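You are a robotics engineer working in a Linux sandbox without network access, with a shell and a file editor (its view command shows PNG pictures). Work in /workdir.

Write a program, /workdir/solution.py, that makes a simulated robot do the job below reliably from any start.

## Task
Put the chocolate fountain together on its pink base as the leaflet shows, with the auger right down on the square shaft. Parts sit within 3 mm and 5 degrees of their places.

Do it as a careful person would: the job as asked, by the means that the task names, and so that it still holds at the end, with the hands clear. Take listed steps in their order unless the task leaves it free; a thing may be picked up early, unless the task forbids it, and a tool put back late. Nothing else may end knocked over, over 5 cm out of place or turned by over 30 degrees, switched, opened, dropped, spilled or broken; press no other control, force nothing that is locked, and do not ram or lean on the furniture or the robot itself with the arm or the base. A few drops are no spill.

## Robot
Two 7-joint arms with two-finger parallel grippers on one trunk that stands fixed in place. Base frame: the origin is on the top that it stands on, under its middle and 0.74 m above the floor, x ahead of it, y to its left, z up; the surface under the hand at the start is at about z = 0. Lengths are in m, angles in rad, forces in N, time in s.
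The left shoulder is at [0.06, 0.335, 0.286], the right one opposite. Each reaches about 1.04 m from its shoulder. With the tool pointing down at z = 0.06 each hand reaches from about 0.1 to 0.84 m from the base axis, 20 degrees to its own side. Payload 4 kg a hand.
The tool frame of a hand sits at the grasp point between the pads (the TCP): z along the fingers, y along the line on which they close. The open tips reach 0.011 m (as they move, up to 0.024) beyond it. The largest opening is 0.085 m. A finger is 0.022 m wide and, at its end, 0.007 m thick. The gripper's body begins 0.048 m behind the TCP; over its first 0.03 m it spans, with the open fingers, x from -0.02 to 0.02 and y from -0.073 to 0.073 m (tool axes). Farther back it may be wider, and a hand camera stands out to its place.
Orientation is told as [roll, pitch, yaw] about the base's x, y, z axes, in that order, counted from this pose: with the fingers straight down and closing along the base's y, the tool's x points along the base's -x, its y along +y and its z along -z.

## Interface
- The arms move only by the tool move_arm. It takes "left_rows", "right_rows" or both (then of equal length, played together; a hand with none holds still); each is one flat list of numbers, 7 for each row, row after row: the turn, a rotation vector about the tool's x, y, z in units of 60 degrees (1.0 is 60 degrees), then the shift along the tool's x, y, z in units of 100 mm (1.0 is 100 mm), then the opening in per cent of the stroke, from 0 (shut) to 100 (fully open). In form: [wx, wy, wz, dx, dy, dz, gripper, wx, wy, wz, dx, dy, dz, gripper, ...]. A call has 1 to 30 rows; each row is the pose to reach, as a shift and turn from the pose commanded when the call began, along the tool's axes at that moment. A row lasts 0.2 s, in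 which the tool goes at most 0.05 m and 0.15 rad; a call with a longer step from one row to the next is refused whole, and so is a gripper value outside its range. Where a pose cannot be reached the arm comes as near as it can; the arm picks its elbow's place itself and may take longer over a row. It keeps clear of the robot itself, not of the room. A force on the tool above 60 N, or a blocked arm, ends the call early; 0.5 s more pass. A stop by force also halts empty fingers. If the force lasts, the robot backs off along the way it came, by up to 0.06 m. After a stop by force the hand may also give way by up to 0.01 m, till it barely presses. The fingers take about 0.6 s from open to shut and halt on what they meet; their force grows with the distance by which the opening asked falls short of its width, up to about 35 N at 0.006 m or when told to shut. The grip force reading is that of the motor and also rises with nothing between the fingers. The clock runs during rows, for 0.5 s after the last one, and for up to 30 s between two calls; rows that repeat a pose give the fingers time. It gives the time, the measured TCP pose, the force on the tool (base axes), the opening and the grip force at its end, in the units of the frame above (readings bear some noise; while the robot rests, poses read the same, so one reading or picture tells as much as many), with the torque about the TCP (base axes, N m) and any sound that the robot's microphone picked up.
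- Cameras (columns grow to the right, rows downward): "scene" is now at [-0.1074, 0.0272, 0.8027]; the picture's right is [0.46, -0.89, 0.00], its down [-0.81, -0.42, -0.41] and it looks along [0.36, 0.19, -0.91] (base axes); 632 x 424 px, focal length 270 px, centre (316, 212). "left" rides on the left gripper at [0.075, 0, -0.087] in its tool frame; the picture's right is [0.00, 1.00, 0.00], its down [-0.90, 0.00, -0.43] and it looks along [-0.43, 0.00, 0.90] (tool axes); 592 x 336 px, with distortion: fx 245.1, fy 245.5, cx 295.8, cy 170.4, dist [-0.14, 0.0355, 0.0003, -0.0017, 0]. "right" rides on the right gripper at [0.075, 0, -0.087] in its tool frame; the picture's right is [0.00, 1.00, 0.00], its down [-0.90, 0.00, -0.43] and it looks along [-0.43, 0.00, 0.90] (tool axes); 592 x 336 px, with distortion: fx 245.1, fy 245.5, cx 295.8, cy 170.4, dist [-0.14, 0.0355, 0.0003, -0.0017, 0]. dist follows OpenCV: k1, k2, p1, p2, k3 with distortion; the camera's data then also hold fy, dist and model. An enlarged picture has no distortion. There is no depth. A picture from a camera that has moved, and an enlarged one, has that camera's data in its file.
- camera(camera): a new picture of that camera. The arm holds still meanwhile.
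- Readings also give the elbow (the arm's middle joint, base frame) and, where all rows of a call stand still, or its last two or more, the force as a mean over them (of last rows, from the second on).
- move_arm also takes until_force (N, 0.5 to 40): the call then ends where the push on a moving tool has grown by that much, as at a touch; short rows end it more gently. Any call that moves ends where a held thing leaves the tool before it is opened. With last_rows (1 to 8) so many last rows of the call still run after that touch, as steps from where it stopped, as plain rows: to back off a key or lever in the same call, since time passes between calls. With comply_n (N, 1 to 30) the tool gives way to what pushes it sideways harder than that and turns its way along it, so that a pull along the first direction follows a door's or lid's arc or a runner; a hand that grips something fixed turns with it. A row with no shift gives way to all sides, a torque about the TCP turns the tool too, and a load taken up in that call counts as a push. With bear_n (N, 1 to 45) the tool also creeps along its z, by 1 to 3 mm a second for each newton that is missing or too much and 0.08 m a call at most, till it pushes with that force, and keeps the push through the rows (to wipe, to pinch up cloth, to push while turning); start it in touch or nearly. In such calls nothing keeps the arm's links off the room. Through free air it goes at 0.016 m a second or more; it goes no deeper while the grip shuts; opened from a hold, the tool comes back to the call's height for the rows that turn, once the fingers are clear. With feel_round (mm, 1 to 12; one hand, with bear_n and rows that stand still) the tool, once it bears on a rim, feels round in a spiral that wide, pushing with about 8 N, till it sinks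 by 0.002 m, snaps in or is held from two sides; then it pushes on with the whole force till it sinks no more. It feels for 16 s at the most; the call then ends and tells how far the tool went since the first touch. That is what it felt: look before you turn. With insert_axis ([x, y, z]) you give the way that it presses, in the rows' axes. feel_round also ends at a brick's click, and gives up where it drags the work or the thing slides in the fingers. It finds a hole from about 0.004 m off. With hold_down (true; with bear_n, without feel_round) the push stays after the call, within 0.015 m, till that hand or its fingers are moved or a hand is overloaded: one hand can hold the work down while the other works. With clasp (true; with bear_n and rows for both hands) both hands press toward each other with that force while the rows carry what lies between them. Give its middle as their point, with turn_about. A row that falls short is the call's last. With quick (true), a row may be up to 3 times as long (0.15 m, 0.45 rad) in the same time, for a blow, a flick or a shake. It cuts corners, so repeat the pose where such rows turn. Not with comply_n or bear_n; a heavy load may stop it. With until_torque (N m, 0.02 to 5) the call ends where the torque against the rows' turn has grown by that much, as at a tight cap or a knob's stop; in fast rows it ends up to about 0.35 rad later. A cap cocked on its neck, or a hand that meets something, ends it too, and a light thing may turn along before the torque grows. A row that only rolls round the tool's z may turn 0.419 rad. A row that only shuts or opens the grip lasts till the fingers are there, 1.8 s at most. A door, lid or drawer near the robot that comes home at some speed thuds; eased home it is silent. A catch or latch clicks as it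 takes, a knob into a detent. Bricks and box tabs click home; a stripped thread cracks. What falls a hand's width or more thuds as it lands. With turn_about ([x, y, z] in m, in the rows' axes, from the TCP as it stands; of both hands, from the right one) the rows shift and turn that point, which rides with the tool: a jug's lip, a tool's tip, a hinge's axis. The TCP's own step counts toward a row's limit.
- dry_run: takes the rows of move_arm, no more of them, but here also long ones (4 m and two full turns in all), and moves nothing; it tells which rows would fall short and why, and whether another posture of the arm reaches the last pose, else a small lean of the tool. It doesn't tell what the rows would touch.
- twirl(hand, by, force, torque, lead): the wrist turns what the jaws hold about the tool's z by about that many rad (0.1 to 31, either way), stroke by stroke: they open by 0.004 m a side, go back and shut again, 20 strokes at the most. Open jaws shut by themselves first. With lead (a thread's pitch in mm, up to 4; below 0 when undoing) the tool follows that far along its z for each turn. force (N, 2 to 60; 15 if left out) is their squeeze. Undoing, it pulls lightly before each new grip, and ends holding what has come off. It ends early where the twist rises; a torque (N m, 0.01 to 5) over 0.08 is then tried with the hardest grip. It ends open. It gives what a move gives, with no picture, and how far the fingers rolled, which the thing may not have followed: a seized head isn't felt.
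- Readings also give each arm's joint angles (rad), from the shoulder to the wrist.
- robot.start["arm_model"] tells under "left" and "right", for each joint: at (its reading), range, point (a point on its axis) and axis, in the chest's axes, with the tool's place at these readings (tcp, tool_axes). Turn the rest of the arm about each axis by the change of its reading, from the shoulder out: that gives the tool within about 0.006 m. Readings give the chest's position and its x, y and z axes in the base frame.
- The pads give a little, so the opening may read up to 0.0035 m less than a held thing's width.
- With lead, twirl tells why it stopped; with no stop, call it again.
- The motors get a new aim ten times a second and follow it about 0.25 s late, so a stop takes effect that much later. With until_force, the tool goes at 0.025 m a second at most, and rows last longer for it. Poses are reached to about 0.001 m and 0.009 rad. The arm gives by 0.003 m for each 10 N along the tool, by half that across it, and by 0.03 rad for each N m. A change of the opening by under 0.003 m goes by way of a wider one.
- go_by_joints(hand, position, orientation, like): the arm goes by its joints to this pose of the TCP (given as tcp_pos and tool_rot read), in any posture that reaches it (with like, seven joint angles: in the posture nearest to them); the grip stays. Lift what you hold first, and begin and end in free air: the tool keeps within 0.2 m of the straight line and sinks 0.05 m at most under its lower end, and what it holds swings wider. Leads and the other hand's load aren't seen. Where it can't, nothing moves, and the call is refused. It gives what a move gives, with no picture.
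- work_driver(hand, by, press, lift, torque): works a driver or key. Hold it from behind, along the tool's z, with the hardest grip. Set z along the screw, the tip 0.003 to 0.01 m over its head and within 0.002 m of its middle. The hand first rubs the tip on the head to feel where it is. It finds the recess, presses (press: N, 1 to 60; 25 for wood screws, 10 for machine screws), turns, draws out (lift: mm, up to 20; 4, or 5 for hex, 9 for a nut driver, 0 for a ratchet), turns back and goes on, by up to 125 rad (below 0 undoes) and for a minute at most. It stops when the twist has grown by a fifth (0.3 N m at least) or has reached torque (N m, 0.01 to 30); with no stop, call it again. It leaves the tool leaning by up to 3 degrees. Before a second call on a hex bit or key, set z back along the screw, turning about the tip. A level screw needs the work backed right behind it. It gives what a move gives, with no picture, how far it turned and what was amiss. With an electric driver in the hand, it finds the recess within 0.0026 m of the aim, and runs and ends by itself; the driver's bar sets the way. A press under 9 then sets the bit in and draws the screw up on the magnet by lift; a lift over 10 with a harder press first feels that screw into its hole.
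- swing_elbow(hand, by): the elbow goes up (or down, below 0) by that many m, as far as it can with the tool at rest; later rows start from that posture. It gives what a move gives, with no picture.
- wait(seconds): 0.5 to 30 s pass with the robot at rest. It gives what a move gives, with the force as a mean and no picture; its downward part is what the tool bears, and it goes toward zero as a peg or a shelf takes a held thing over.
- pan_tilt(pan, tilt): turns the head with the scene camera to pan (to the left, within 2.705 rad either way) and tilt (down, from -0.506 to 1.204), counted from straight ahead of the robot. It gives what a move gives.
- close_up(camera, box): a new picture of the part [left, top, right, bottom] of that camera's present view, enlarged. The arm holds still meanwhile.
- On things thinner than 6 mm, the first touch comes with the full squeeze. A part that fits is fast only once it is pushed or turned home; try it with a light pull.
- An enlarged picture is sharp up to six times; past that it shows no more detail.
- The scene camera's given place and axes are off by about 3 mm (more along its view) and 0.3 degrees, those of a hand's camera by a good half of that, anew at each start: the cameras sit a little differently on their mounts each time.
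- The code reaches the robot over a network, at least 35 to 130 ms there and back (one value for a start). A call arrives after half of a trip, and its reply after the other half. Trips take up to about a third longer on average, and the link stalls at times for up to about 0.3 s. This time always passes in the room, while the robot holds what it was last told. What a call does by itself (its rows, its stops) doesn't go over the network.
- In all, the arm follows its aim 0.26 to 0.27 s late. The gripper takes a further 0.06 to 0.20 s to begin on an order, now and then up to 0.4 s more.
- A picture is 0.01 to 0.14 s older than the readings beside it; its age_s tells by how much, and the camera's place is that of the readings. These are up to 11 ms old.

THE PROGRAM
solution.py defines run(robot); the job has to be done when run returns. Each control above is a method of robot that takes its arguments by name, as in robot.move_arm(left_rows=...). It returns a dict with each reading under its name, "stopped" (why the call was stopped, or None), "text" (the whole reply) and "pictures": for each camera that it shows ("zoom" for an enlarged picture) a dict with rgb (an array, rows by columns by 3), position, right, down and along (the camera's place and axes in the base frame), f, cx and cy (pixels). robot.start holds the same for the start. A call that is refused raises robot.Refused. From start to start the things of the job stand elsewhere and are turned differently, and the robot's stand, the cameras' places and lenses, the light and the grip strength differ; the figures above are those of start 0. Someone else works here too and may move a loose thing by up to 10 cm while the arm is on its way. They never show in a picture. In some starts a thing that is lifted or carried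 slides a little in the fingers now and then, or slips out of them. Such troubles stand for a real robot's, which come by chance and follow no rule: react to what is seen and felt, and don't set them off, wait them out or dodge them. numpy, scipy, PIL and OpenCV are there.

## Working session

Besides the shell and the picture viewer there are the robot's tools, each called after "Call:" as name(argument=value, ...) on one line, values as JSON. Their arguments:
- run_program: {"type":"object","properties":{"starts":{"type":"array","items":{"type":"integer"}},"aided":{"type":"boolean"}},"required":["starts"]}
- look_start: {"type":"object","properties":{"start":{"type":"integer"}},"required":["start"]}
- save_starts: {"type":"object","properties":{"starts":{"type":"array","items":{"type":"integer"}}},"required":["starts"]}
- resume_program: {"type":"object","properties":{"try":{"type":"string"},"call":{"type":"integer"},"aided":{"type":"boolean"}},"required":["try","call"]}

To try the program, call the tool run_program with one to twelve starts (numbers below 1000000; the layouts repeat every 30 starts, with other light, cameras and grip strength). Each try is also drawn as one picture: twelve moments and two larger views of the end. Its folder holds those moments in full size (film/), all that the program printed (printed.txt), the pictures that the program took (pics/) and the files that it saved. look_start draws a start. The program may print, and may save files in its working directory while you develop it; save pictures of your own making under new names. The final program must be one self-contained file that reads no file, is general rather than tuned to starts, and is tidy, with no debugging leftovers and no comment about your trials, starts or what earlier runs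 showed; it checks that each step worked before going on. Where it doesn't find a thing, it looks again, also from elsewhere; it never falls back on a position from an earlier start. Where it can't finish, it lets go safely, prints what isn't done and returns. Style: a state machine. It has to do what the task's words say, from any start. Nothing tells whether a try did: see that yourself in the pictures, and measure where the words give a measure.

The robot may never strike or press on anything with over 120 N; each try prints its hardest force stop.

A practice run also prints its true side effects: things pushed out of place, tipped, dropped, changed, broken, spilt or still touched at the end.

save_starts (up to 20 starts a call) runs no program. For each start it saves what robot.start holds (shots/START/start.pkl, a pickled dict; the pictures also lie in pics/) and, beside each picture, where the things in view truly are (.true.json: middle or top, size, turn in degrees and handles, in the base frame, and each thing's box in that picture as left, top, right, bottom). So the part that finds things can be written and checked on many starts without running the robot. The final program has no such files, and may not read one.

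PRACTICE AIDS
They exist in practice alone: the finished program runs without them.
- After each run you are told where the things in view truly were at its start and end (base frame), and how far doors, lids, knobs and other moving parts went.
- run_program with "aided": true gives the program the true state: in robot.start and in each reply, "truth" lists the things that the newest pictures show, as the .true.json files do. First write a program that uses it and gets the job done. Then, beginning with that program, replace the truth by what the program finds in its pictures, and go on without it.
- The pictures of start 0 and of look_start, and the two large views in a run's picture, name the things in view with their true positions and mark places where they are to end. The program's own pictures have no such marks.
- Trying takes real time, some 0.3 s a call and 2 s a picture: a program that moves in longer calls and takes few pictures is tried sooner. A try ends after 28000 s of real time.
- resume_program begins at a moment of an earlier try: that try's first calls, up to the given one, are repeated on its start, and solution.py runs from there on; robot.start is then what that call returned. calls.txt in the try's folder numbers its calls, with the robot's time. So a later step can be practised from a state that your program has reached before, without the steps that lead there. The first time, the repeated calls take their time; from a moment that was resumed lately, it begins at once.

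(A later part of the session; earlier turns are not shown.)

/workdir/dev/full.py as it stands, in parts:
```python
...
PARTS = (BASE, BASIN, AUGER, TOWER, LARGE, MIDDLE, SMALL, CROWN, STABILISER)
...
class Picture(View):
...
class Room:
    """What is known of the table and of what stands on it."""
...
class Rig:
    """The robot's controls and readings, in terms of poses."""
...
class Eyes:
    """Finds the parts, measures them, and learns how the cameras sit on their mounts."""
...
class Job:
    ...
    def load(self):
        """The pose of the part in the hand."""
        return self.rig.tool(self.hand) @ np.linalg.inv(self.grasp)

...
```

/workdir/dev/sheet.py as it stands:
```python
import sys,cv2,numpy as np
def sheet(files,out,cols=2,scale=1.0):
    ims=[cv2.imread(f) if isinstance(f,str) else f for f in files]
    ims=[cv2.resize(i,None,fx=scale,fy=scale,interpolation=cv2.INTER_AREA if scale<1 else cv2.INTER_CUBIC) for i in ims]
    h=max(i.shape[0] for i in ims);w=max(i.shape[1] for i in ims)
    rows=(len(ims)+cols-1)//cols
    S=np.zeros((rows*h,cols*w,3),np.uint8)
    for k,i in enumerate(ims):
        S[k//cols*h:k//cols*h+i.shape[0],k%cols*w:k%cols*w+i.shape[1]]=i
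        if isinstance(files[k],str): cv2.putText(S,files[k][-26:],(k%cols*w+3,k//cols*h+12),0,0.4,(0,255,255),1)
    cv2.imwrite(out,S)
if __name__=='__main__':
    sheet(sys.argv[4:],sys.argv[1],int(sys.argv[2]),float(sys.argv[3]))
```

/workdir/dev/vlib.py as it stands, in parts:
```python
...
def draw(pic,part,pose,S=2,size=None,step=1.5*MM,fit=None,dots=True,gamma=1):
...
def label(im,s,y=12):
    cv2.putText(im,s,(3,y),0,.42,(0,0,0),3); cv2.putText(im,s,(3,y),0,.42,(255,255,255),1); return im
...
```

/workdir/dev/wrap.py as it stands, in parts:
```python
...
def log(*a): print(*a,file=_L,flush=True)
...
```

```bash
cd /workdir; cut -c1-170 runs/015_start39/log.txt | grep -v "move_arm" | sed -n 12,200p
```

```text
#20 t20 cpu22 prepare basin None
#20 t20 cpu22 calibrate basin None
   [9] standing left base m0.74 c1.00 r0.30 [ 175.3  -138.33    0.  ] y31 l0.0 T[178, -139, 42] z0 y120 l0
   [10] standing left base m0.79 c0.84 r0.63 [ 176.85 -140.76    0.  ] y29 l0.0 T[178, -139, 42] z0 y120 l0
   [11] standing left base m0.74 c1.00 r0.32 [ 177.26 -139.26    0.  ] y31 l0.0 T[178, -139, 42] z0 y120 l0
   [12] standing left base m0.83 c0.84 r0.15 [ 175.16 -140.07    0.  ] y25 l0.0 T[178, -139, 42] z0 y120 l0
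   cal left 4 [ 0.1  -0.43 -0.14  2.57 -3.08 -2.1 ] [ 176.17 -139.8     0.  ] y31 l0.0 misfit 0.25
#30 t74 cpu30 prepare basin None
#30 t74 cpu30 calibrate basin None
   [13] standing right base NONE m0.36 c1.00 r0.30 [ 177.41 -138.25    0.  ] y115 l0.0 T[178, -139, 42] z0 y120 l0
#37 t88 cpu32 find basin None
   [14] standing scene base m0.63 c1.00 r0.50 [ 177.53 -139.08    0.  ] y28 l0.0 T[178, -139, 42] z0 y120 l0
#43 t94 cpu35 prepare basin None
#43 t94 cpu35 calibrate basin None
   [15] standing right base m0.48 c1.00 r0.44 [ 177.38 -138.84    0.  ] y30 l0.0 T[178, -139, 42] z0 y120 l0
   [16] standing right base m0.36 c1.00 r0.22 [ 175.81 -140.9     0.  ] y32 l0.0 T[178, -139, 42] z0 y120 l0
   [17] standing right base m0.52 c1.00 r0.22 [ 175.58 -138.35    0.  ] y32 l0.0 T[178, -139, 42] z0 y120 l0
   [18] standing right base m0.48 c1.00 r0.24 [ 178.21 -140.61    0.  ] y113 l0.0 T[178, -139, 42] z0 y120 l0
   cal right 4 [ 0.58  1.7   1.58  2.05 -4.32  5.74] [ 176.85 -139.41    0.  ] y30 l0.0 misfit 0.23
#53 t126 cpu43 prepare basin None
   plan right cost 1.02 tilt 30
#54 t126 cpu46 gauge basin right
   [19] standing right base m0.84 c1.00 r0.20 [ 176.73 -139.2     0.  ] y36 l0.0 T[178, -139, 42] z0 y120 l0
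   [20] standing scene base NONE m0.38 c0.25 r0.00 [ 177.32 -138.85    0.  ] y36 l0.0 T[178, -139, 42] z0 y120 l0
   [21] standing scene base NONE m0.07 c0.51 r0.00 [ 128.55 -151.1     0.  ] y36 l0.0 T[178, -139, 42] z0 y120 l0
#58 t126 cpu49 approach basin right
   [22] standing right basin m0.55 c0.99 r0.51 [180.42 149.36   0.  ] y54 l0.0 T[181, 151, 18] z0 y54 l0
   !! MOVED basin [0.181, 0.151, 0.018] -> [0.119, 0.107, 0.018] 0
   [23] standing right basin NONE m0.05 c0.94 r0.02 [178.46 151.68   0.  ] y54 l0.0 T[119, 107, 18] z0 y54 l0
#66 t149 cpu51 find basin right
   [24] standing scene basin m0.54 c1.00 r0.36 [119.02 108.13   0.  ] y54 l0.0 T[119, 107, 18] z0 y54 l0
#73 t156 cpu54 prepare basin right
   plan right cost 2.27 tilt 28
#74 t156 cpu59 gauge basin right
   [25] standing right base NONE m0.00 c0.00 r0.00 [ 175.65 -146.04    0.  ] y36 l0.0 T[178, -139, 42] z0 y120 l0
   [26] standing scene base m0.62 c1.00 r0.50 [ 177.53 -139.1     0.  ] y121 l0.0 T[178, -139, 42] z0 y120 l0
#76 t156 cpu60 prepare basin right
   plan left cost 2.21 tilt 32
#77 t156 cpu64 gauge basin left
   [27] standing left base m0.85 c1.00 r0.38 [ 176.34 -139.8     0.  ] y120 l0.0 T[178, -139, 42] z0 y120 l0
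   [28] standing scene base m0.61 c1.00 r0.50 [ 177.52 -139.06    0.  ] y-152 l0.0 T[178, -139, 42] z0 y120 l0
#81 t175 cpu66 approach basin left
   [29] standing left basin m0.66 c1.00 r0.59 [117.37 106.71   0.  ] y55 l0.0 T[119, 107, 18] z0 y54 l0
   [30] standing left basin m0.71 c0.93 r0.60 [117.38 106.54   0.  ] y55 l0.0 T[119, 107, 18] z0 y54 l0
#92 t193 cpu69 take basin left
#93 t195 cpu69 bring basin left
#96 t204 cpu70 align basin left
   [31] standing scene base m0.56 c1.00 r0.32 [ 177.34 -138.94    0.  ] y126 l0.0 T[178, -139, 42] z0 y120 l0
   [32] held left basin m0.59 c0.77 r0.63 [ 174.71 -139.35  299.28] y104 l0.4 T[176, -139, 317] z299 y104 l0
#102 t215 cpu72 insert basin left
#104 t222 cpu72 release basin left
#106 t226 cpu72 verify basin left
#107 t226 cpu72 prepare auger left
   plan left cost 1.75 tilt 14
#108 t226 cpu75 gauge auger left
   [33] standing left basin m0.62 c0.94 r0.55 [ 176.55 -140.28   56.4 ] y103 l0.0 T[178, -140, 74] z56 y104 l0
   [34] standing scene basin m0.44 c0.97 r0.37 [ 176.87 -139.55   56.4 ] y104 l0.0 T[178, -140, 74] z56 y104 l0
   [35] shaft left base m0.81 c0.13 r0.39 [ 176.49 -140.      0.  ] y-153 l0.0 T[178, -139, 42] z0 y120 l0
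#111 t226 cpu80 approach auger left
   [36] standing left auger m0.62 c1.00 r0.59 [305.11 393.62   0.  ] y-171 l0.0 T[307, 395, 83] z0 y-73 l0
   [37] standing left auger m0.74 c1.00 r0.74 [305.11 394.03   0.  ] y-106 l0.0 T[307, 395, 83] z0 y-73 l0
#124 t255 cpu84 take auger left
#125 t257 cpu84 bring auger left
#128 t269 cpu85 align auger left
   [38] standing scene basin m0.45 c0.97 r0.41 [ 176.88 -139.75   56.4 ] y103 l0.0 T[178, -140, 74] z56 y104 l0
   [39] held left auger m0.62 c0.97 r0.58 [ 175.75 -139.43  148.71] y-152 l0.7 T[178, -138, 231] z148 y-121 l1
#134 t276 cpu87 insert auger left
#135 t279 cpu87 release auger left
#137 t282 cpu87 verify auger left
#138 t282 cpu88 prepare tower left
   [40] standing scene large tier NONE m0.33 c0.59 r0.00 [ 363.49 -154.07    0.  ] y0 l0.0 T[361, -152, 18] z0 y-83 l0
#140 t282 cpu88 find tower left
   [41] standing scene large tier m0.51 c0.96 r0.00 [ 361.35 -152.      0.  ] y0 l0.0 T[361, -152, 18] z0 y-83 l0
#146 t288 cpu90 prepare tower left
   plan right cost 1.22 tilt 13
#147 t288 cpu93 gauge tower right
   [42] standing right basin m0.40 c0.79 r0.51 [ 177.55 -139.75   56.4 ] y103 l0.0 T[178, -140, 74] z56 y104 l0
   [43] standing scene basin m0.46 c0.90 r0.26 [ 178.16 -139.75   56.4 ] y103 l0.0 T[178, -140, 74] z56 y104 l0
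#151 t303 cpu97 approach tower right
   [44] standing right tower m0.78 c1.00 r0.74 [216.04 340.85   0.  ] y74 l0.0 T[217, 341, 78] z0 y45 l0
   [45] standing right tower m0.67 c1.00 r0.14 [216.33 340.61   0.  ] y146 l0.0 T[217, 341, 78] z0 y45 l0
#163 t326 cpu100 take tower right
#164 t328 cpu100 bring tower right
#167 t339 cpu101 align tower right
   [46] standing scene basin m0.45 c0.90 r0.38 [ 177.05 -140.15   56.4 ] y103 l0.0 T[178, -140, 74] z56 y104 l0
   [47] held right tower m0.55 c0.98 r0.28 [ 178.89 -139.81  247.56] y-150 l0.8 T[178, -138, 325] z248 y111 l0
#173 t345 cpu103 insert tower right
#202 t398 cpu103 release tower right
#204 t402 cpu103 verify tower right
#205 t402 cpu103 prepare large tier right
   plan right cost 1.11 tilt 64
#206 t402 cpu106 gauge large tier right
   [48] standing right tower m0.73 c0.95 r0.00 [ 175.85 -138.58   59.  ] y-99 l0.0 T[176, -138, 138] z60 y111 l0
   [49] standing scene basin m0.47 c0.80 r0.31 [ 176.24 -139.19   56.4 ] y103 l0.0 T[177, -139, 74] z56 y104 l0
#208 t402 cpu109 approach large tier right
   [50] standing right large tier m0.56 c1.00 r0.00 [ 359.62 -152.79    0.  ] y0 l0.0 T[361, -152, 18] z0 y-83 l0
   [51] standing right large tier m0.65 c1.00 r0.00 [ 359.7  -152.64    0.  ] y0 l0.0 T[361, -152, 18] z0 y-83 l0
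#222 t431 cpu110 take large tier right
#223 t433 cpu110 bring large tier right
#226 t441 cpu111 align large tier right
   [52] standing scene basin m0.40 c0.80 r0.31 [ 176.14 -138.88   56.4 ] y103 l0.0 T[177, -139, 74] z56 y104 l0
   [53] held right large tier m0.84 c0.83 r0.00 [ 175.54 -138.29  249.84] y48 l0.4 T[176, -137, 266] z248 y-35 l0
#230 t445 cpu113 insert large tier right
#244 t480 cpu113 release large tier right
#246 t483 cpu113 verify large tier right
#247 t483 cpu113 prepare middle tier right
   plan left cost 0.53 tilt 55
#248 t483 cpu116 gauge middle tier left
   [54] standing left tower m0.65 c0.66 r0.00 [ 174.5  -138.49   59.  ] y-99 l0.0 T[177, -138, 138] z60 y112 l0
   [55] standing scene basin m0.48 c0.65 r0.00 [ 176.12 -138.78   56.4 ] y101 l0.0 T[177, -139, 74] z56 y104 l0
#256 t504 cpu120 approach middle tier left
   [56] standing left middle tier m0.62 c1.00 r0.00 [ 442.56 -309.95    0.  ] y0 l0.0 T[444, -309, 16] z0 y70 l0
   [57] standing left middle tier m0.68 c1.00 r0.00 [ 442.42 -310.27    0.  ] y0 l0.0 T[444, -309, 16] z0 y70 l0
#269 t527 cpu120 take middle tier left
#270 t529 cpu120 bring middle tier left
#273 t537 cpu121 align middle tier left
   [58] standing scene basin m0.50 c0.62 r0.00 [ 176.12 -138.74   56.4 ] y102 l0.0 T[177, -139, 74] z56 y104 l0
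   [59] held left middle tier m0.60 c1.00 r0.00 [ 173.55 -138.41  251.93] y-70 l2.1 T[174, -139, 267] z250 y0 l0
#279 t543 cpu123 insert middle tier left
#292 t571 cpu123 release middle tier left
#294 t574 cpu123 verify middle tier left
#295 t574 cpu123 prepare small tier left
   plan left cost 1.09 tilt 32
#296 t574 cpu126 gauge small tier left
   [60] standing left tower m0.60 c0.43 r0.00 [ 174.19 -139.53   59.  ] y-99 l0.0 T[176, -138, 138] z60 y112 l0
   [61] standing scene basin m0.49 c0.64 r0.00 [ 176.13 -138.79   56.4 ] y100 l0.0 T[177, -139, 74] z56 y104 l0
#298 t574 cpu130 approach small tier left
   [62] standing left small tier m0.63 c1.00 r0.00 [ 314.72 -464.47    0.  ] y0 l0.0 T[316, -464, 15] z0 y-56 l0
   [63] standing left small tier m0.94 c1.00 r0.00 [ 314.79 -464.14    0.  ] y0 l0.0 T[316, -464, 15] z0 y-56 l0
#311 t600 cpu130 take small tier left
#312 t602 cpu130 bring small tier left
#315 t610 cpu130 align small tier left
   [64] standing scene basin m0.49 c0.63 r0.00 [ 176.12 -138.78   56.4 ] y102 l0.0 T[177, -139, 74] z56 y104 l0
   [65] held left small tier m0.78 c0.98 r0.00 [ 173.49 -140.74  249.34] y-76 l0.8 T[175, -141, 263] z248 y-132 l1
#321 t616 cpu133 insert small tier left
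#332 t637 cpu133 release small tier left
#334 t640 cpu133 verify small tier left
#335 t640 cpu133 prepare crown left
   plan left cost 0.74 tilt 5
#336 t640 cpu135 gauge crown left
   [66] standing left tower m0.85 c0.41 r0.00 [ 174.76 -139.01   59.  ] y-99 l0.0 T[176, -138, 138] z60 y111 l0
   [67] standing scene basin m0.50 c0.63 r0.00 [ 176.12 -138.81   56.4 ] y101 l0.0 T[177, -139, 74] z56 y104 l0
#338 t640 cpu139 approach crown left
   [68] standing left crown m0.53 c1.00 r0.00 [398.63 274.11   0.  ] y0 l0.0 T[400, 274, 14] z0 y-81 l0
   [69] standing left crown m0.62 c1.00 r0.00 [399.04 273.92   0.  ] y0 l0.0 T[400, 274, 14] z0 y-81 l0
#347 t666 cpu139 take crown left
#348 t668 cpu139 bring crown left
#351 t679 cpu140 align crown left
   [70] standing scene basin m0.52 c0.61 r0.00 [ 176.13 -138.75   56.4 ] y101 l0.0 T[177, -139, 74] z56 y104 l0
   [71] held left crown m0.46 c0.99 r0.00 [ 174.03 -138.69  248.8 ] y-91 l2.7 T[174, -139, 264] z250 y-172 l0
#357 t685 cpu142 insert crown left
#363 t696 cpu142 release crown left
#365 t700 cpu142 verify crown left
#366 t700 cpu142 prepare stabiliser left
   plan left cost 0.31 tilt 0
#367 t700 cpu145 gauge stabiliser left
   [72] standing left crown m0.47 c1.00 r0.00 [ 174.43 -138.94  204.5 ] y-91 l0.0 T[176, -139, 219] z205 y-172 l0
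   [73] standing scene basin m0.53 c0.59 r0.00 [ 176.11 -138.75   56.4 ] y101 l0.0 T[177, -139, 74] z56 y104 l0
#369 t700 cpu147 approach stabiliser left
   [74] standing left stabiliser m0.81 c1.00 r0.77 [356.89  51.12   0.  ] y1 l0.0 T[358, 51, 17] z0 y-59 l0
   [75] standing left stabiliser m0.81 c1.00 r0.77 [357.07  50.98   0.  ] y2 l0.0 T[358, 51, 17] z0 y-59 l0
#378 t728 cpu148 take stabiliser left
#379 t729 cpu148 bring stabiliser left
#382 t737 cpu149 align stabiliser left
   [76] standing scene basin m0.57 c0.55 r0.00 [ 176.13 -138.77   56.4 ] y102 l0.0 T[177, -139, 74] z56 y104 l0
   [77] held left stabiliser m0.69 c0.82 r0.67 [ 176.07 -140.03  248.69] y-35 l1.5 T[176, -140, 267] z250 y-95 l0
#388 t742 cpu151 insert stabiliser left
#389 t748 cpu151 release stabiliser left
#391 t752 cpu151 verify stabiliser left
#392 t752 cpu151 prepare stabiliser left
#392 t752 cpu151 finish stabiliser left
END 394 calls 119 pics cpu 151.139143528
```

View /workdir/runs/015_start39/film.png

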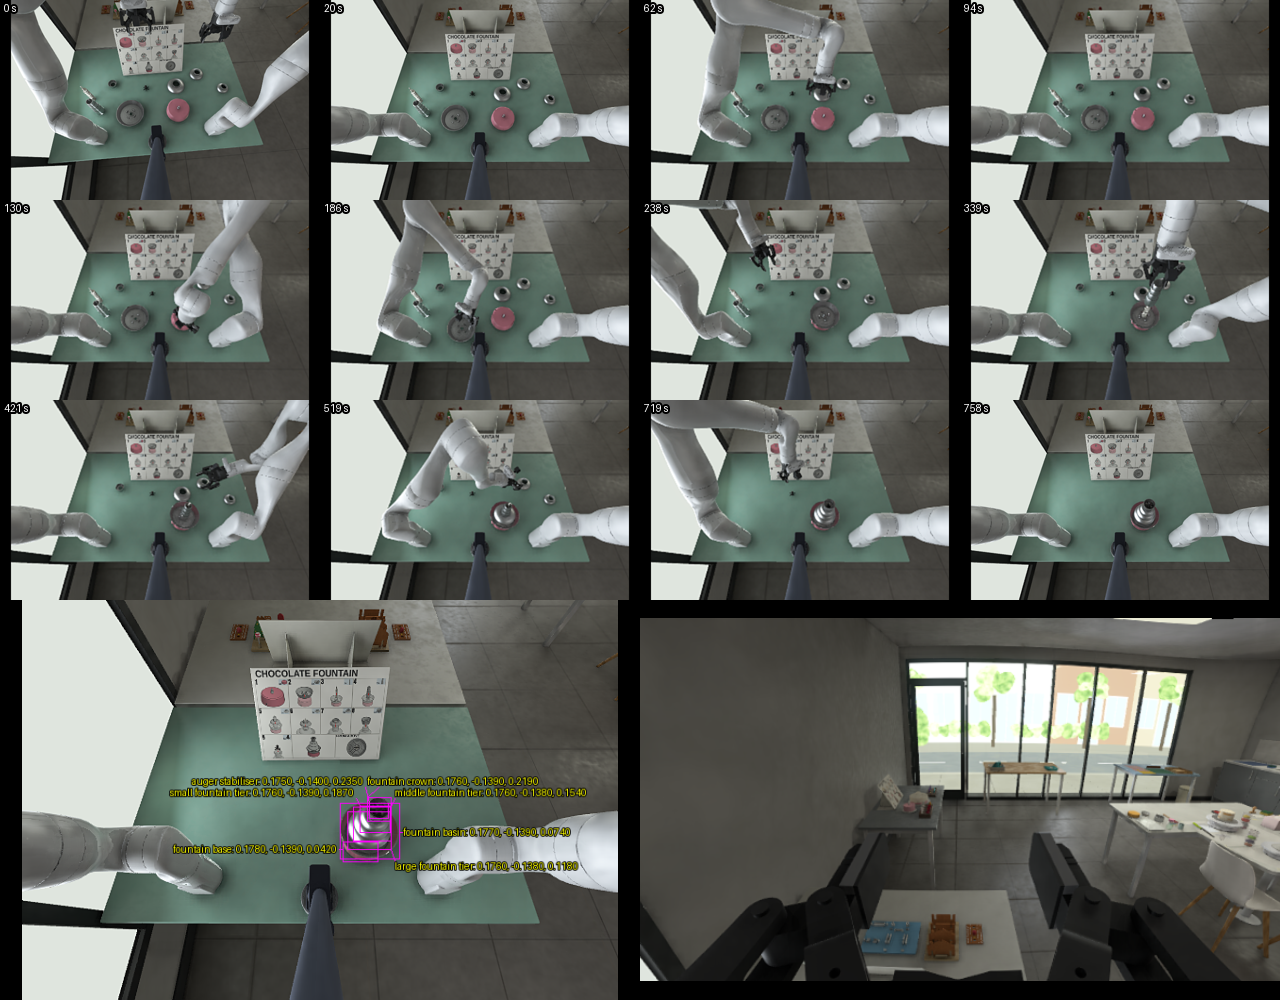

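```bash
cd /workdir && cp -r src dev/src_v1 && grep -A40 "take\|insert" runs/015_start39/log.txt | grep "move_arm\|take\|insert" | awk '!s[$0]++' | sed 's/move_arm //; s/stopped in row/row/; s/the force on the tool changed by as much as was asked/TOUCH/' | cut -c1-200
```

```text
#92 t193 cpu69 take basin left
   #93 left t195 F[ 0.2  0.5 -0.4] M[-0.01 -0.06  0.01] o58.8 [117.98 105.64   0.89] y55 l0.2 
#102 t215 cpu72 insert basin left
   #103 left t220 F[-1.1 -0.5 -0.4] M[0.01 0.01 0.03] o58.8 [ 176.52 -139.58   61.07] y104 l0.1 
   #104 left t222 F[ 0.4  0.2 -1.4] M[ 0.   -0.03 -0.02] o58.8 [ 176.52 -139.78   57.17] y104 l0.1 ["row 5 (left hand): TOUCH; the commanded pose now lies on the row's line, as far along as the tool g
#124 t255 cpu84 take auger left
   #125 left t257 F[0.2 0.1 0.5] M[-0.01  0.02 -0.03] o26.0 [305.21 394.13   0.  ] y-106 l0.0 
#134 t276 cpu87 insert auger left
   #135 left t279 F[-1.3  0.   0.7] M[0.05 0.04 0.  ] o26.0 [ 175.5  -139.99   81.97] y-153 l0.3 ["row 10 (left hand): TOUCH; the commanded pose now lies on the row's line, as far along as the tool go
#163 t326 cpu100 take tower right
   #164 right t328 F[-0.1 -0.4  0.4] M[-0.04 -0.01 -0.01] o35.7 [216.38 341.18   0.71] y146 l0.1 
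#173 t345 cpu103 insert tower right
   #174 right t350 F[ 0.   0.3 -1.7] M[ 0.04 -0.01  0.  ] o35.7 [ 176.94 -140.84  212.  ] y-150 l0.2 
   #175 right t351 F[-0.4  0.6 -1.3] M[ 0.01 -0.03 -0.02] o35.7 [ 176.74 -138.54  213.6 ] y-150 l0.2 
   #176 right t352 F[-0.3  0.5 -1.7] M[-0.02  0.    0.  ] o35.7 [ 175.5  -141.29  212.66] y-150 l0.6 
   #177 right t353 F[ 0.5 -0.8 -2.2] M[0.   0.   0.01] o35.7 [ 176.59 -139.48  212.91] y-150 l0.2 
   #178 right t354 F[ 0.8  0.3 -1.7] M[ 0.   -0.01 -0.03] o35.7 [ 176.59 -139.48  213.01] y-150 l0.2 
   #179 right t360 F[-0.3  0.7 -2.3] M[ 0.02 -0.01  0.01] o35.7 [ 176.48 -142.24  183.11] y-150 l0.4 
   #180 right t360 F[ 0.4  0.4 -1.3] M[-0.03 -0.01 -0.02] o35.7 [ 175.84 -139.24  182.86] y-150 l0.4 
   #181 right t361 F[-0.8  0.5 -1.7] M[0.   0.03 0.04] o35.7 [ 177.08 -140.03  183.11] y-150 l0.2 
   #182 right t362 F[-0.6  0.1 -1.4] M[ 0.03 -0.01  0.01] o35.7 [ 176.88 -139.69  183.21] y-150 l0.1 
   #183 right t363 F[ 0.9  0.3 -0.6] M[0.01 0.   0.  ] o35.7 [ 175.68 -139.79  182.61] y-150 l0.1 
   #184 right t369 F[-0.9 -0.3 -1.3] M[-0.01 -0.01  0.  ] o35.7 [ 176.94 -141.55  153.3 ] y-150 l0.4 
   #185 right t369 F[ 0.   0.3 -2.2] M[-0.01 -0.02  0.01] o35.7 [ 175.5  -140.25  151.55] y-150 l0.4 
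   #186 right t370 F[-0.2  0.2 -1.8] M[ 0.02 -0.04  0.03] o35.7 [ 177.09 -139.91  152.8 ] y-149 l0.2 
   #187 right t371 F[-0.2  0.  -1.3] M[ 0.   -0.01 -0.02] o35.7 [ 177.19 -139.91  152.7 ] y-149 l0.2 
   #188 right t372 F[ 0.1 -0.1 -2.2] M[0.   0.03 0.01] o35.7 [ 175.8  -140.15  152.35] y-150 l0.4 
   #189 right t377 F[ 0.1  0.1 -1.5] M[0.01 0.   0.01] o35.7 [ 176.29 -140.63  122.72] y-150 l0.3 
   #190 right t378 F[-1.   0.2 -1.5] M[-0.02 -0.01  0.01] o35.7 [ 176.24 -139.33  122.21] y-150 l0.3 
   #191 right t379 F[-0.3  0.  -3. ] M[0.02 0.05 0.02] o35.7 [ 176.5  -140.74  122.41] y-150 l0.3 
   #192 right t380 F[ 0.1 -0.7 -2.1] M[ 0.02 -0.03 -0.01] o35.7 [ 177.14 -139.58  122.41] y-150 l0.2 
   #193 right t380 F[-1.1 -0.4 -1.5] M[-0.02  0.    0.  ] o35.7 [ 175.94 -139.48  122.01] y-150 l0.2 
   #194 right t386 F[-0.5  0.5 -2.1] M[ 0.   -0.03  0.01] o35.7 [ 176.41 -141.09   92.4 ] y-150 l0.2 
   #195 right t387 F[-0.6  0.1 -0.9] M[ 0.   -0.04 -0.01] o35.7 [ 177.   -140.87   92.11] y-150 l0.1 
   #196 right t388 F[ 1.3  0.1 -0.7] M[-0.06 -0.05  0.01] o35.7 [ 176.51 -139.89   92.5 ] y-150 l0.2 
   #197 right t389 F[ 0.1 -0.3 -1.2] M[-0.04 -0.09  0.  ] o35.7 [ 176.76 -139.49   91.44] y-150 l0.3 
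   #198 right t390 F[ 0.9 -0.9 -2.2] M[-0.04 -0.14  0.01] o35.7 [ 175.77 -140.26   92.32] y-150 l0.1 
   #199 right t395 F[ 0.  -0.2 -1.5] M[ 0.    0.01 -0.02] o35.7 [ 175.87 -140.46   62.52] y-150 l0.1 
   #200 right t396 F[ 0.7 -0.1 -2.2] M[ 0.    0.01 -0.01] o35.7 [ 176.57 -141.01   61.93] y-150 l0.4 
   #201 right t397 F[-0.1  0.1 -2.1] M[-0.01 -0.01 -0.03] o35.7 [ 176.33 -140.07   62.01] y-150 l0.1 
   #202 right t398 F[-0.5 -0.3  0.4] M[-0.06 -0.04  0.02] o35.7 [ 176.13 -139.97   60.01] y-150 l0.1 ["row 4 (right hand): TOUCH; the commanded pose now lies on the row's line, as far along as the too
#222 t431 cpu110 take large tier right
   #223 right t433 F[-0.3  0.7  0.8] M[0.12 0.05 0.01] o51.3 [ 359.1  -153.12    1.  ] y0 l0.4 
#230 t445 cpu113 insert large tier right
   #231 right t450 F[ 0.6  0.  -0.7] M[0.   0.02 0.01] o51.3 [ 175.37 -138.66  212.89] y48 l0.3 
   #232 right t451 F[-0.3 -0.1 -1.3] M[ 0.01 -0.03  0.01] o51.3 [ 175.95 -138.21  212.7 ] y48 l0.2 
   #233 right t457 F[-0.1  0.8 -0.8] M[-0.02  0.01 -0.03] o51.3 [ 176.34 -139.41  183.17] y48 l0.3 
   #234 right t458 F[-0.6 -0.4 -0.6] M[-0.01 -0.02  0.01] o51.3 [ 175.44 -138.73  182.2 ] y48 l0.2 
   #235 right t458 F[-0.2  0.3  0. ] M[0.03 0.01 0.02] o51.3 [ 175.51 -138.78  182.19] y48 l0.1 
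   #236 right t459 F[-0.6  0.2 -1. ] M[0.04 0.03 0.03] o51.3 [ 176.43 -138.22  183.06] y48 l0.4 
   #237 right t460 F[ 0.9  0.2 -1.8] M[0.   0.01 0.04] o51.3 [ 175.63 -138.34  183.09] y48 l0.2 
   #238 right t466 F[ 0.1 -0.7 -0.7] M[-0.01 -0.01  0.01] o51.3 [ 175.7  -139.38  152.89] y48 l0.1 
   #239 right t467 F[-0.9  0.2 -0.5] M[ 0.   -0.03  0.  ] o51.3 [ 176.09 -137.99  152.91] y48 l0.5 
   #240 right t467 F[ 0.5 -0.5 -1.2] M[0.01 0.   0.02] o51.3 [ 175.86 -138.82  153.68] y48 l0.4 
   #241 right t468 F[ 0.2  0.3 -0.6] M[-0.03  0.03  0.03] o51.3 [ 175.56 -138.09  152.29] y48 l0.2 
   #242 right t469 F[-0.3 -0.6 -0.9] M[ 0.   -0.01  0.01] o51.3 [ 175.46 -139.09  153.19] y48 l0.2 
   #243 right t474 F[ 0.2  0.  -0.3] M[-0.01  0.02 -0.04] o51.3 [ 176.12 -138.46  123.29] y48 l0.2 
   #244 right t480 F[0.8 0.2 0.4] M[-0.01  0.05  0.  ] o51.3 [ 176.12 -138.56  101.09] y48 l0.2 ["row 22 (right hand): TOUCH; the commanded pose now lies on the row's line, as far along as the tool go
#269 t527 cpu120 take middle tier left
   #270 left t529 F[-0.4  0.1  0.8] M[-0.01  0.03 -0.02] o48.0 [ 442.78 -310.34   -0.3 ] y0 l0.1 
#279 t543 cpu123 insert middle tier left
   #280 left t549 F[ 0.  -0.1 -0.5] M[-0.03 -0.03 -0.01] o48.0 [ 175.15 -138.03  212.49] y-70 l0.2 
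   #281 left t549 F[-0.4  0.1 -1. ] M[-0.01 -0.03  0.03] o48.0 [ 174.35 -138.63  212.84] y-70 l0.3 
   #282 left t555 F[ 0.2  0.1 -0.6] M[ 0.    0.   -0.02] o48.0 [ 174.87 -138.94  182.69] y-70 l0.2 
   #283 left t556 F[-0.1  1.1 -0.9] M[-0.01  0.   -0.02] o48.0 [ 173.85 -137.93  182.99] y-70 l0.2 
   #284 left t556 F[ 0.   0.2 -0.2] M[ 0.   -0.01  0.02] o48.0 [ 174.61 -138.9   182.96] y-70 l0.4 
   #285 left t557 F[-0.1  0.3 -0.3] M[-0.01  0.01  0.02] o48.0 [ 174.85 -138.83  182.39] y-70 l0.2 
   #286 left t558 F[-0.1  0.8 -0.2] M[-0.01 -0.01  0.04] o48.0 [ 175.05 -137.73  183.69] y-70 l0.2 
   #287 left t564 F[ 0.3  0.5 -0.4] M[-0.01  0.01  0.02] o48.0 [ 173.94 -139.46  152.99] y-70 l0.5 
   #288 left t565 F[ 1.2 -0.4 -0.8] M[-0.01  0.   -0.02] o48.0 [ 174.58 -138.37  153.35] y-70 l0.4 
   #289 left t566 F[ 0.9 -0.7 -1.3] M[-0.06  0.    0.  ] o48.0 [ 174.17 -137.74  153.63] y-70 l0.2 
   #290 left t566 F[ 0.7  1.3 -0.2] M[ 0.02 -0.02  0.  ] o48.0 [ 174.43 -138.71  153.34] y-70 l0.2 
   #291 left t567 F[ 1.2 -0.6 -0.1] M[ 0.02  0.02 -0.01] o48.0 [ 174.54 -138.82  154.39] y-70 l0.3 
   #292 left t571 F[0.4 0.8 0. ] M[0.02 0.   0.02] o48.0 [ 175.05 -138.03  139.49] y-70 l0.3 ["row 15 (left hand): TOUCH; the commanded pose now lies on the row's line, as far along as the tool got"]
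#311 t600 cpu130 take small tier left
   #312 left t602 F[ 1.4 -0.6  2.5] M[ 0.05  0.1  -0.02] o42.1 [ 314.94 -464.31    0.63] y-0 l0.3 
#321 t616 cpu133 insert small tier left
   #322 left t622 F[ 0.1  0.3 -0.6] M[0.   0.02 0.01] o42.1 [ 174.53 -139.53  213.83] y-75 l0.1 
   #323 left t622 F[ 0.5  0.  -0.9] M[-0.01  0.02  0.02] o42.1 [ 173.73 -139.63  212.33] y-75 l0.1 
   #324 left t623 F[ 0.3 -0.4 -0.6] M[-0.02 -0.04  0.02] o42.1 [ 174.69 -139.89  213.23] y-75 l0.4 
   #325 left t624 F[-0.2 -0.1 -0.1] M[ 0.03 -0.02  0.04] o42.1 [ 173.53 -139.43  212.43] y-75 l0.1 
   #326 left t625 F[ 0.6 -0.4 -0.6] M[ 0.   -0.03  0.  ] o42.1 [ 174.63 -139.43  212.83] y-75 l0.1 
   #327 left t631 F[1.3 0.2 0. ] M[ 0.   -0.01  0.01] o42.1 [ 173.94 -139.36  183.  ] y-75 l0.5 
   #328 left t632 F[-0.1  0.5 -0.4] M[-0.01  0.    0.02] o42.1 [ 173.9  -139.93  182.61] y-75 l0.3 
   #329 left t632 F[-0.4  0.1 -2. ] M[ 0.    0.   -0.03] o42.1 [ 174.41 -139.07  182.81] y-75 l0.2 
   #330 left t633 F[ 0.5  0.7 -0.1] M[ 0.02 -0.01  0.  ] o42.1 [ 174.03 -139.98  183.63] y-75 l0.4 
   #331 left t634 F[-0.7  0.   0.1] M[-0.01 -0.01  0.  ] o42.1 [ 174.   -139.35  182.57] y-75 l0.4 
   #332 left t637 F[0.2 1.1 0.1] M[ 0.02 -0.02 -0.01] o42.1 [ 174.5 -139.4  173.1] y-75 l0.3 ["row 11 (left hand): TOUCH; the commanded pose now lies on the row's line, as far along as the tool got"]
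#347 t666 cpu139 take crown left
   #348 left t668 F[-0.1  0.5  1. ] M[-0.01 -0.02  0.02] o55.4 [399.43 273.92   0.4 ] y0 l0.2 
#357 t685 cpu142 insert crown left
   #358 left t691 F[0.8 0.6 0.8] M[ 0.03 -0.07 -0.02] o55.4 [ 175.31 -138.91  212.77] y-91 l0.2 
   #359 left t692 F[ 1.4 -0.4 -1.5] M[ 0.04 -0.02  0.01] o55.4 [ 174.32 -138.85  211.67] y-91 l0.3 
   #360 left t692 F[ 0.5  0.9 -1.3] M[0. 0. 0.] o55.4 [ 175.44 -139.04  213.37] y-91 l0.1 
   #361 left t693 F[0.5 0.  0.3] M[ 0.01 -0.04  0.02] o55.4 [ 174.66 -139.06  212.27] y-91 l0.2 
   #362 left t694 F[ 0.7 -0.8 -0.5] M[ 0.01 -0.03  0.  ] o55.4 [ 174.67 -139.2   213.07] y-91 l0.3 
   #363 left t696 F[ 0.6 -0.5  0.6] M[ 0.   -0.04 -0.02] o55.4 [ 175.22 -139.35  204.77] y-91 l0.3 ["row 10 (left hand): TOUCH; the commanded pose now lies on the row's line, as far along as the tool 
#378 t728 cpu148 take stabiliser left
   #379 left t729 F[0.1 0.6 0.2] M[-0.03 -0.01  0.01] o16.0 [357.17  50.88   0.  ] y2 l0.0 
#388 t742 cpu151 insert stabiliser left
   #389 left t748 F[0.2 0.3 0.8] M[-0.02 -0.02  0.06] o16.0 [ 174.52 -139.07  216.71] y-35 l0.2 ["row 25 (left hand): TOUCH; the commanded pose now lies on the row's line, as far along as the tool got
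```

```bash
cd /workdir && cat >> dev/vlib.py <<'E'
BYNAME={p.name:p for p in PARTS}
def loadlog(d):
    L=pickle.load(open(d if d.endswith('pkl') else glob.glob(f'/workdir/runs/{d}/log.pkl')[0],'rb')); return L
def pic_of(e):
    return Picture(dict(e['data'],rgb=cv2.imdecode(e['jpg'],1)),e['mount'])
class Still:
    def __init__(s,L,e): s.start=dict(L['start'],**e['now']); s.e=e
    def close_up(s,camera,box): return {'pictures':{'zoom':dict(s.e['data'],rgb=cv2.imdecode(s.e['jpg'],1))}}
def eyes_of(L,e):
    r=Still(L,e); now=r.start; r.start=L['start']; rig=Rig(r); rig.now.update(now); rig.mounts[e['camera']]=e['mount']
    room=Room(); room.leaflet=e['leaflet']; room.poses={BYNAME[n]:T for n,T in e['room'].items()}; return Eyes(rig,room)
def show(L,ks,size=400,out='/workdir/pics/a.png',cols=3,dots=True):
    ims=[]
    for k in ks:
        e=L['pics'][k]; ims.append(label(draw(pic_of(e),BYNAME[e['part']],e['pose'],size=size,gamma=1.3,dots=dots),f"{k} {e['tag']} {e['part']} {e['match']:.2f}"))
    sheet(ims,out,cols)
E
cat > dev/show.py <<'E'
from vlib import *
L=loadlog(sys.argv[1]); show(L,[int(v) for v in sys.argv[4:]],int(sys.argv[2]),cols=int(sys.argv[3]))
E
python dev/show.py 015_start39 560 3 36 37 39; ls runs/015_start39/pics | grep -v zoom | grep png | tr '\n' ' '
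```

```text
000_left.png 000_right.png 000_scene.png 011_scene.png 120_left.png 157_left.png 200_right.png 263_right.png 314_left.png 359_left.png 397_left.png 429_left.png 
```

View /workdir/pics/a.png

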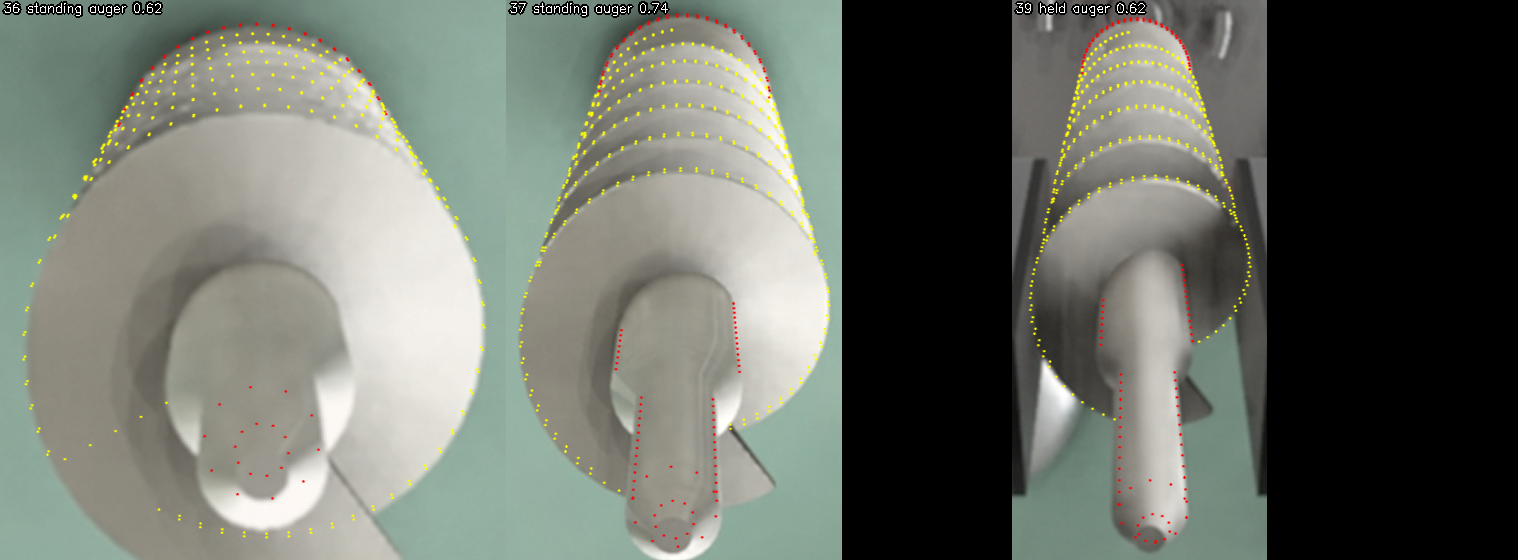

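```bash
cd /workdir && python dev/show.py 015_start39 500 3 32 47 53 59 71 77; cd runs/015_start39/pics; python ../../../dev/sheet.py ../../../pics/b.png 3 0.85 120_left.png 157_left.png 200_right.png 263_right.png 314_left.png 359_left.png 397_left.png 429_left.png; cd /workdir; python - <<'E'
import pickle
L=pickle.load(open('runs/015_start39/log.pkl','rb'))
for e in L['pics']:
    if e['state']=='gauge': print(e['part'],e['truth']['foot_top_z'],end='; ')
E
```

```text
base [0.0, 0.084]; base [0.0, 0.084]; base [0.0, 0.084]; base [0.0, 0.084]; base [0.0, 0.084]; base [0.0, 0.084]; base [0.0, 0.084]; basin [0.056, 0.092]; basin [0.056, 0.092]; base [0.0, 0.084]; basin [0.056, 0.092]; basin [0.056, 0.092]; tower [0.06, 0.215]; basin [0.056, 0.092]; tower [0.06, 0.215]; basin [0.056, 0.092]; tower [0.06, 0.215]; basin [0.056, 0.092]; tower [0.06, 0.215]; basin [0.056, 0.092]; crown [0.205, 0.233]; basin [0.056, 0.092]; 
```

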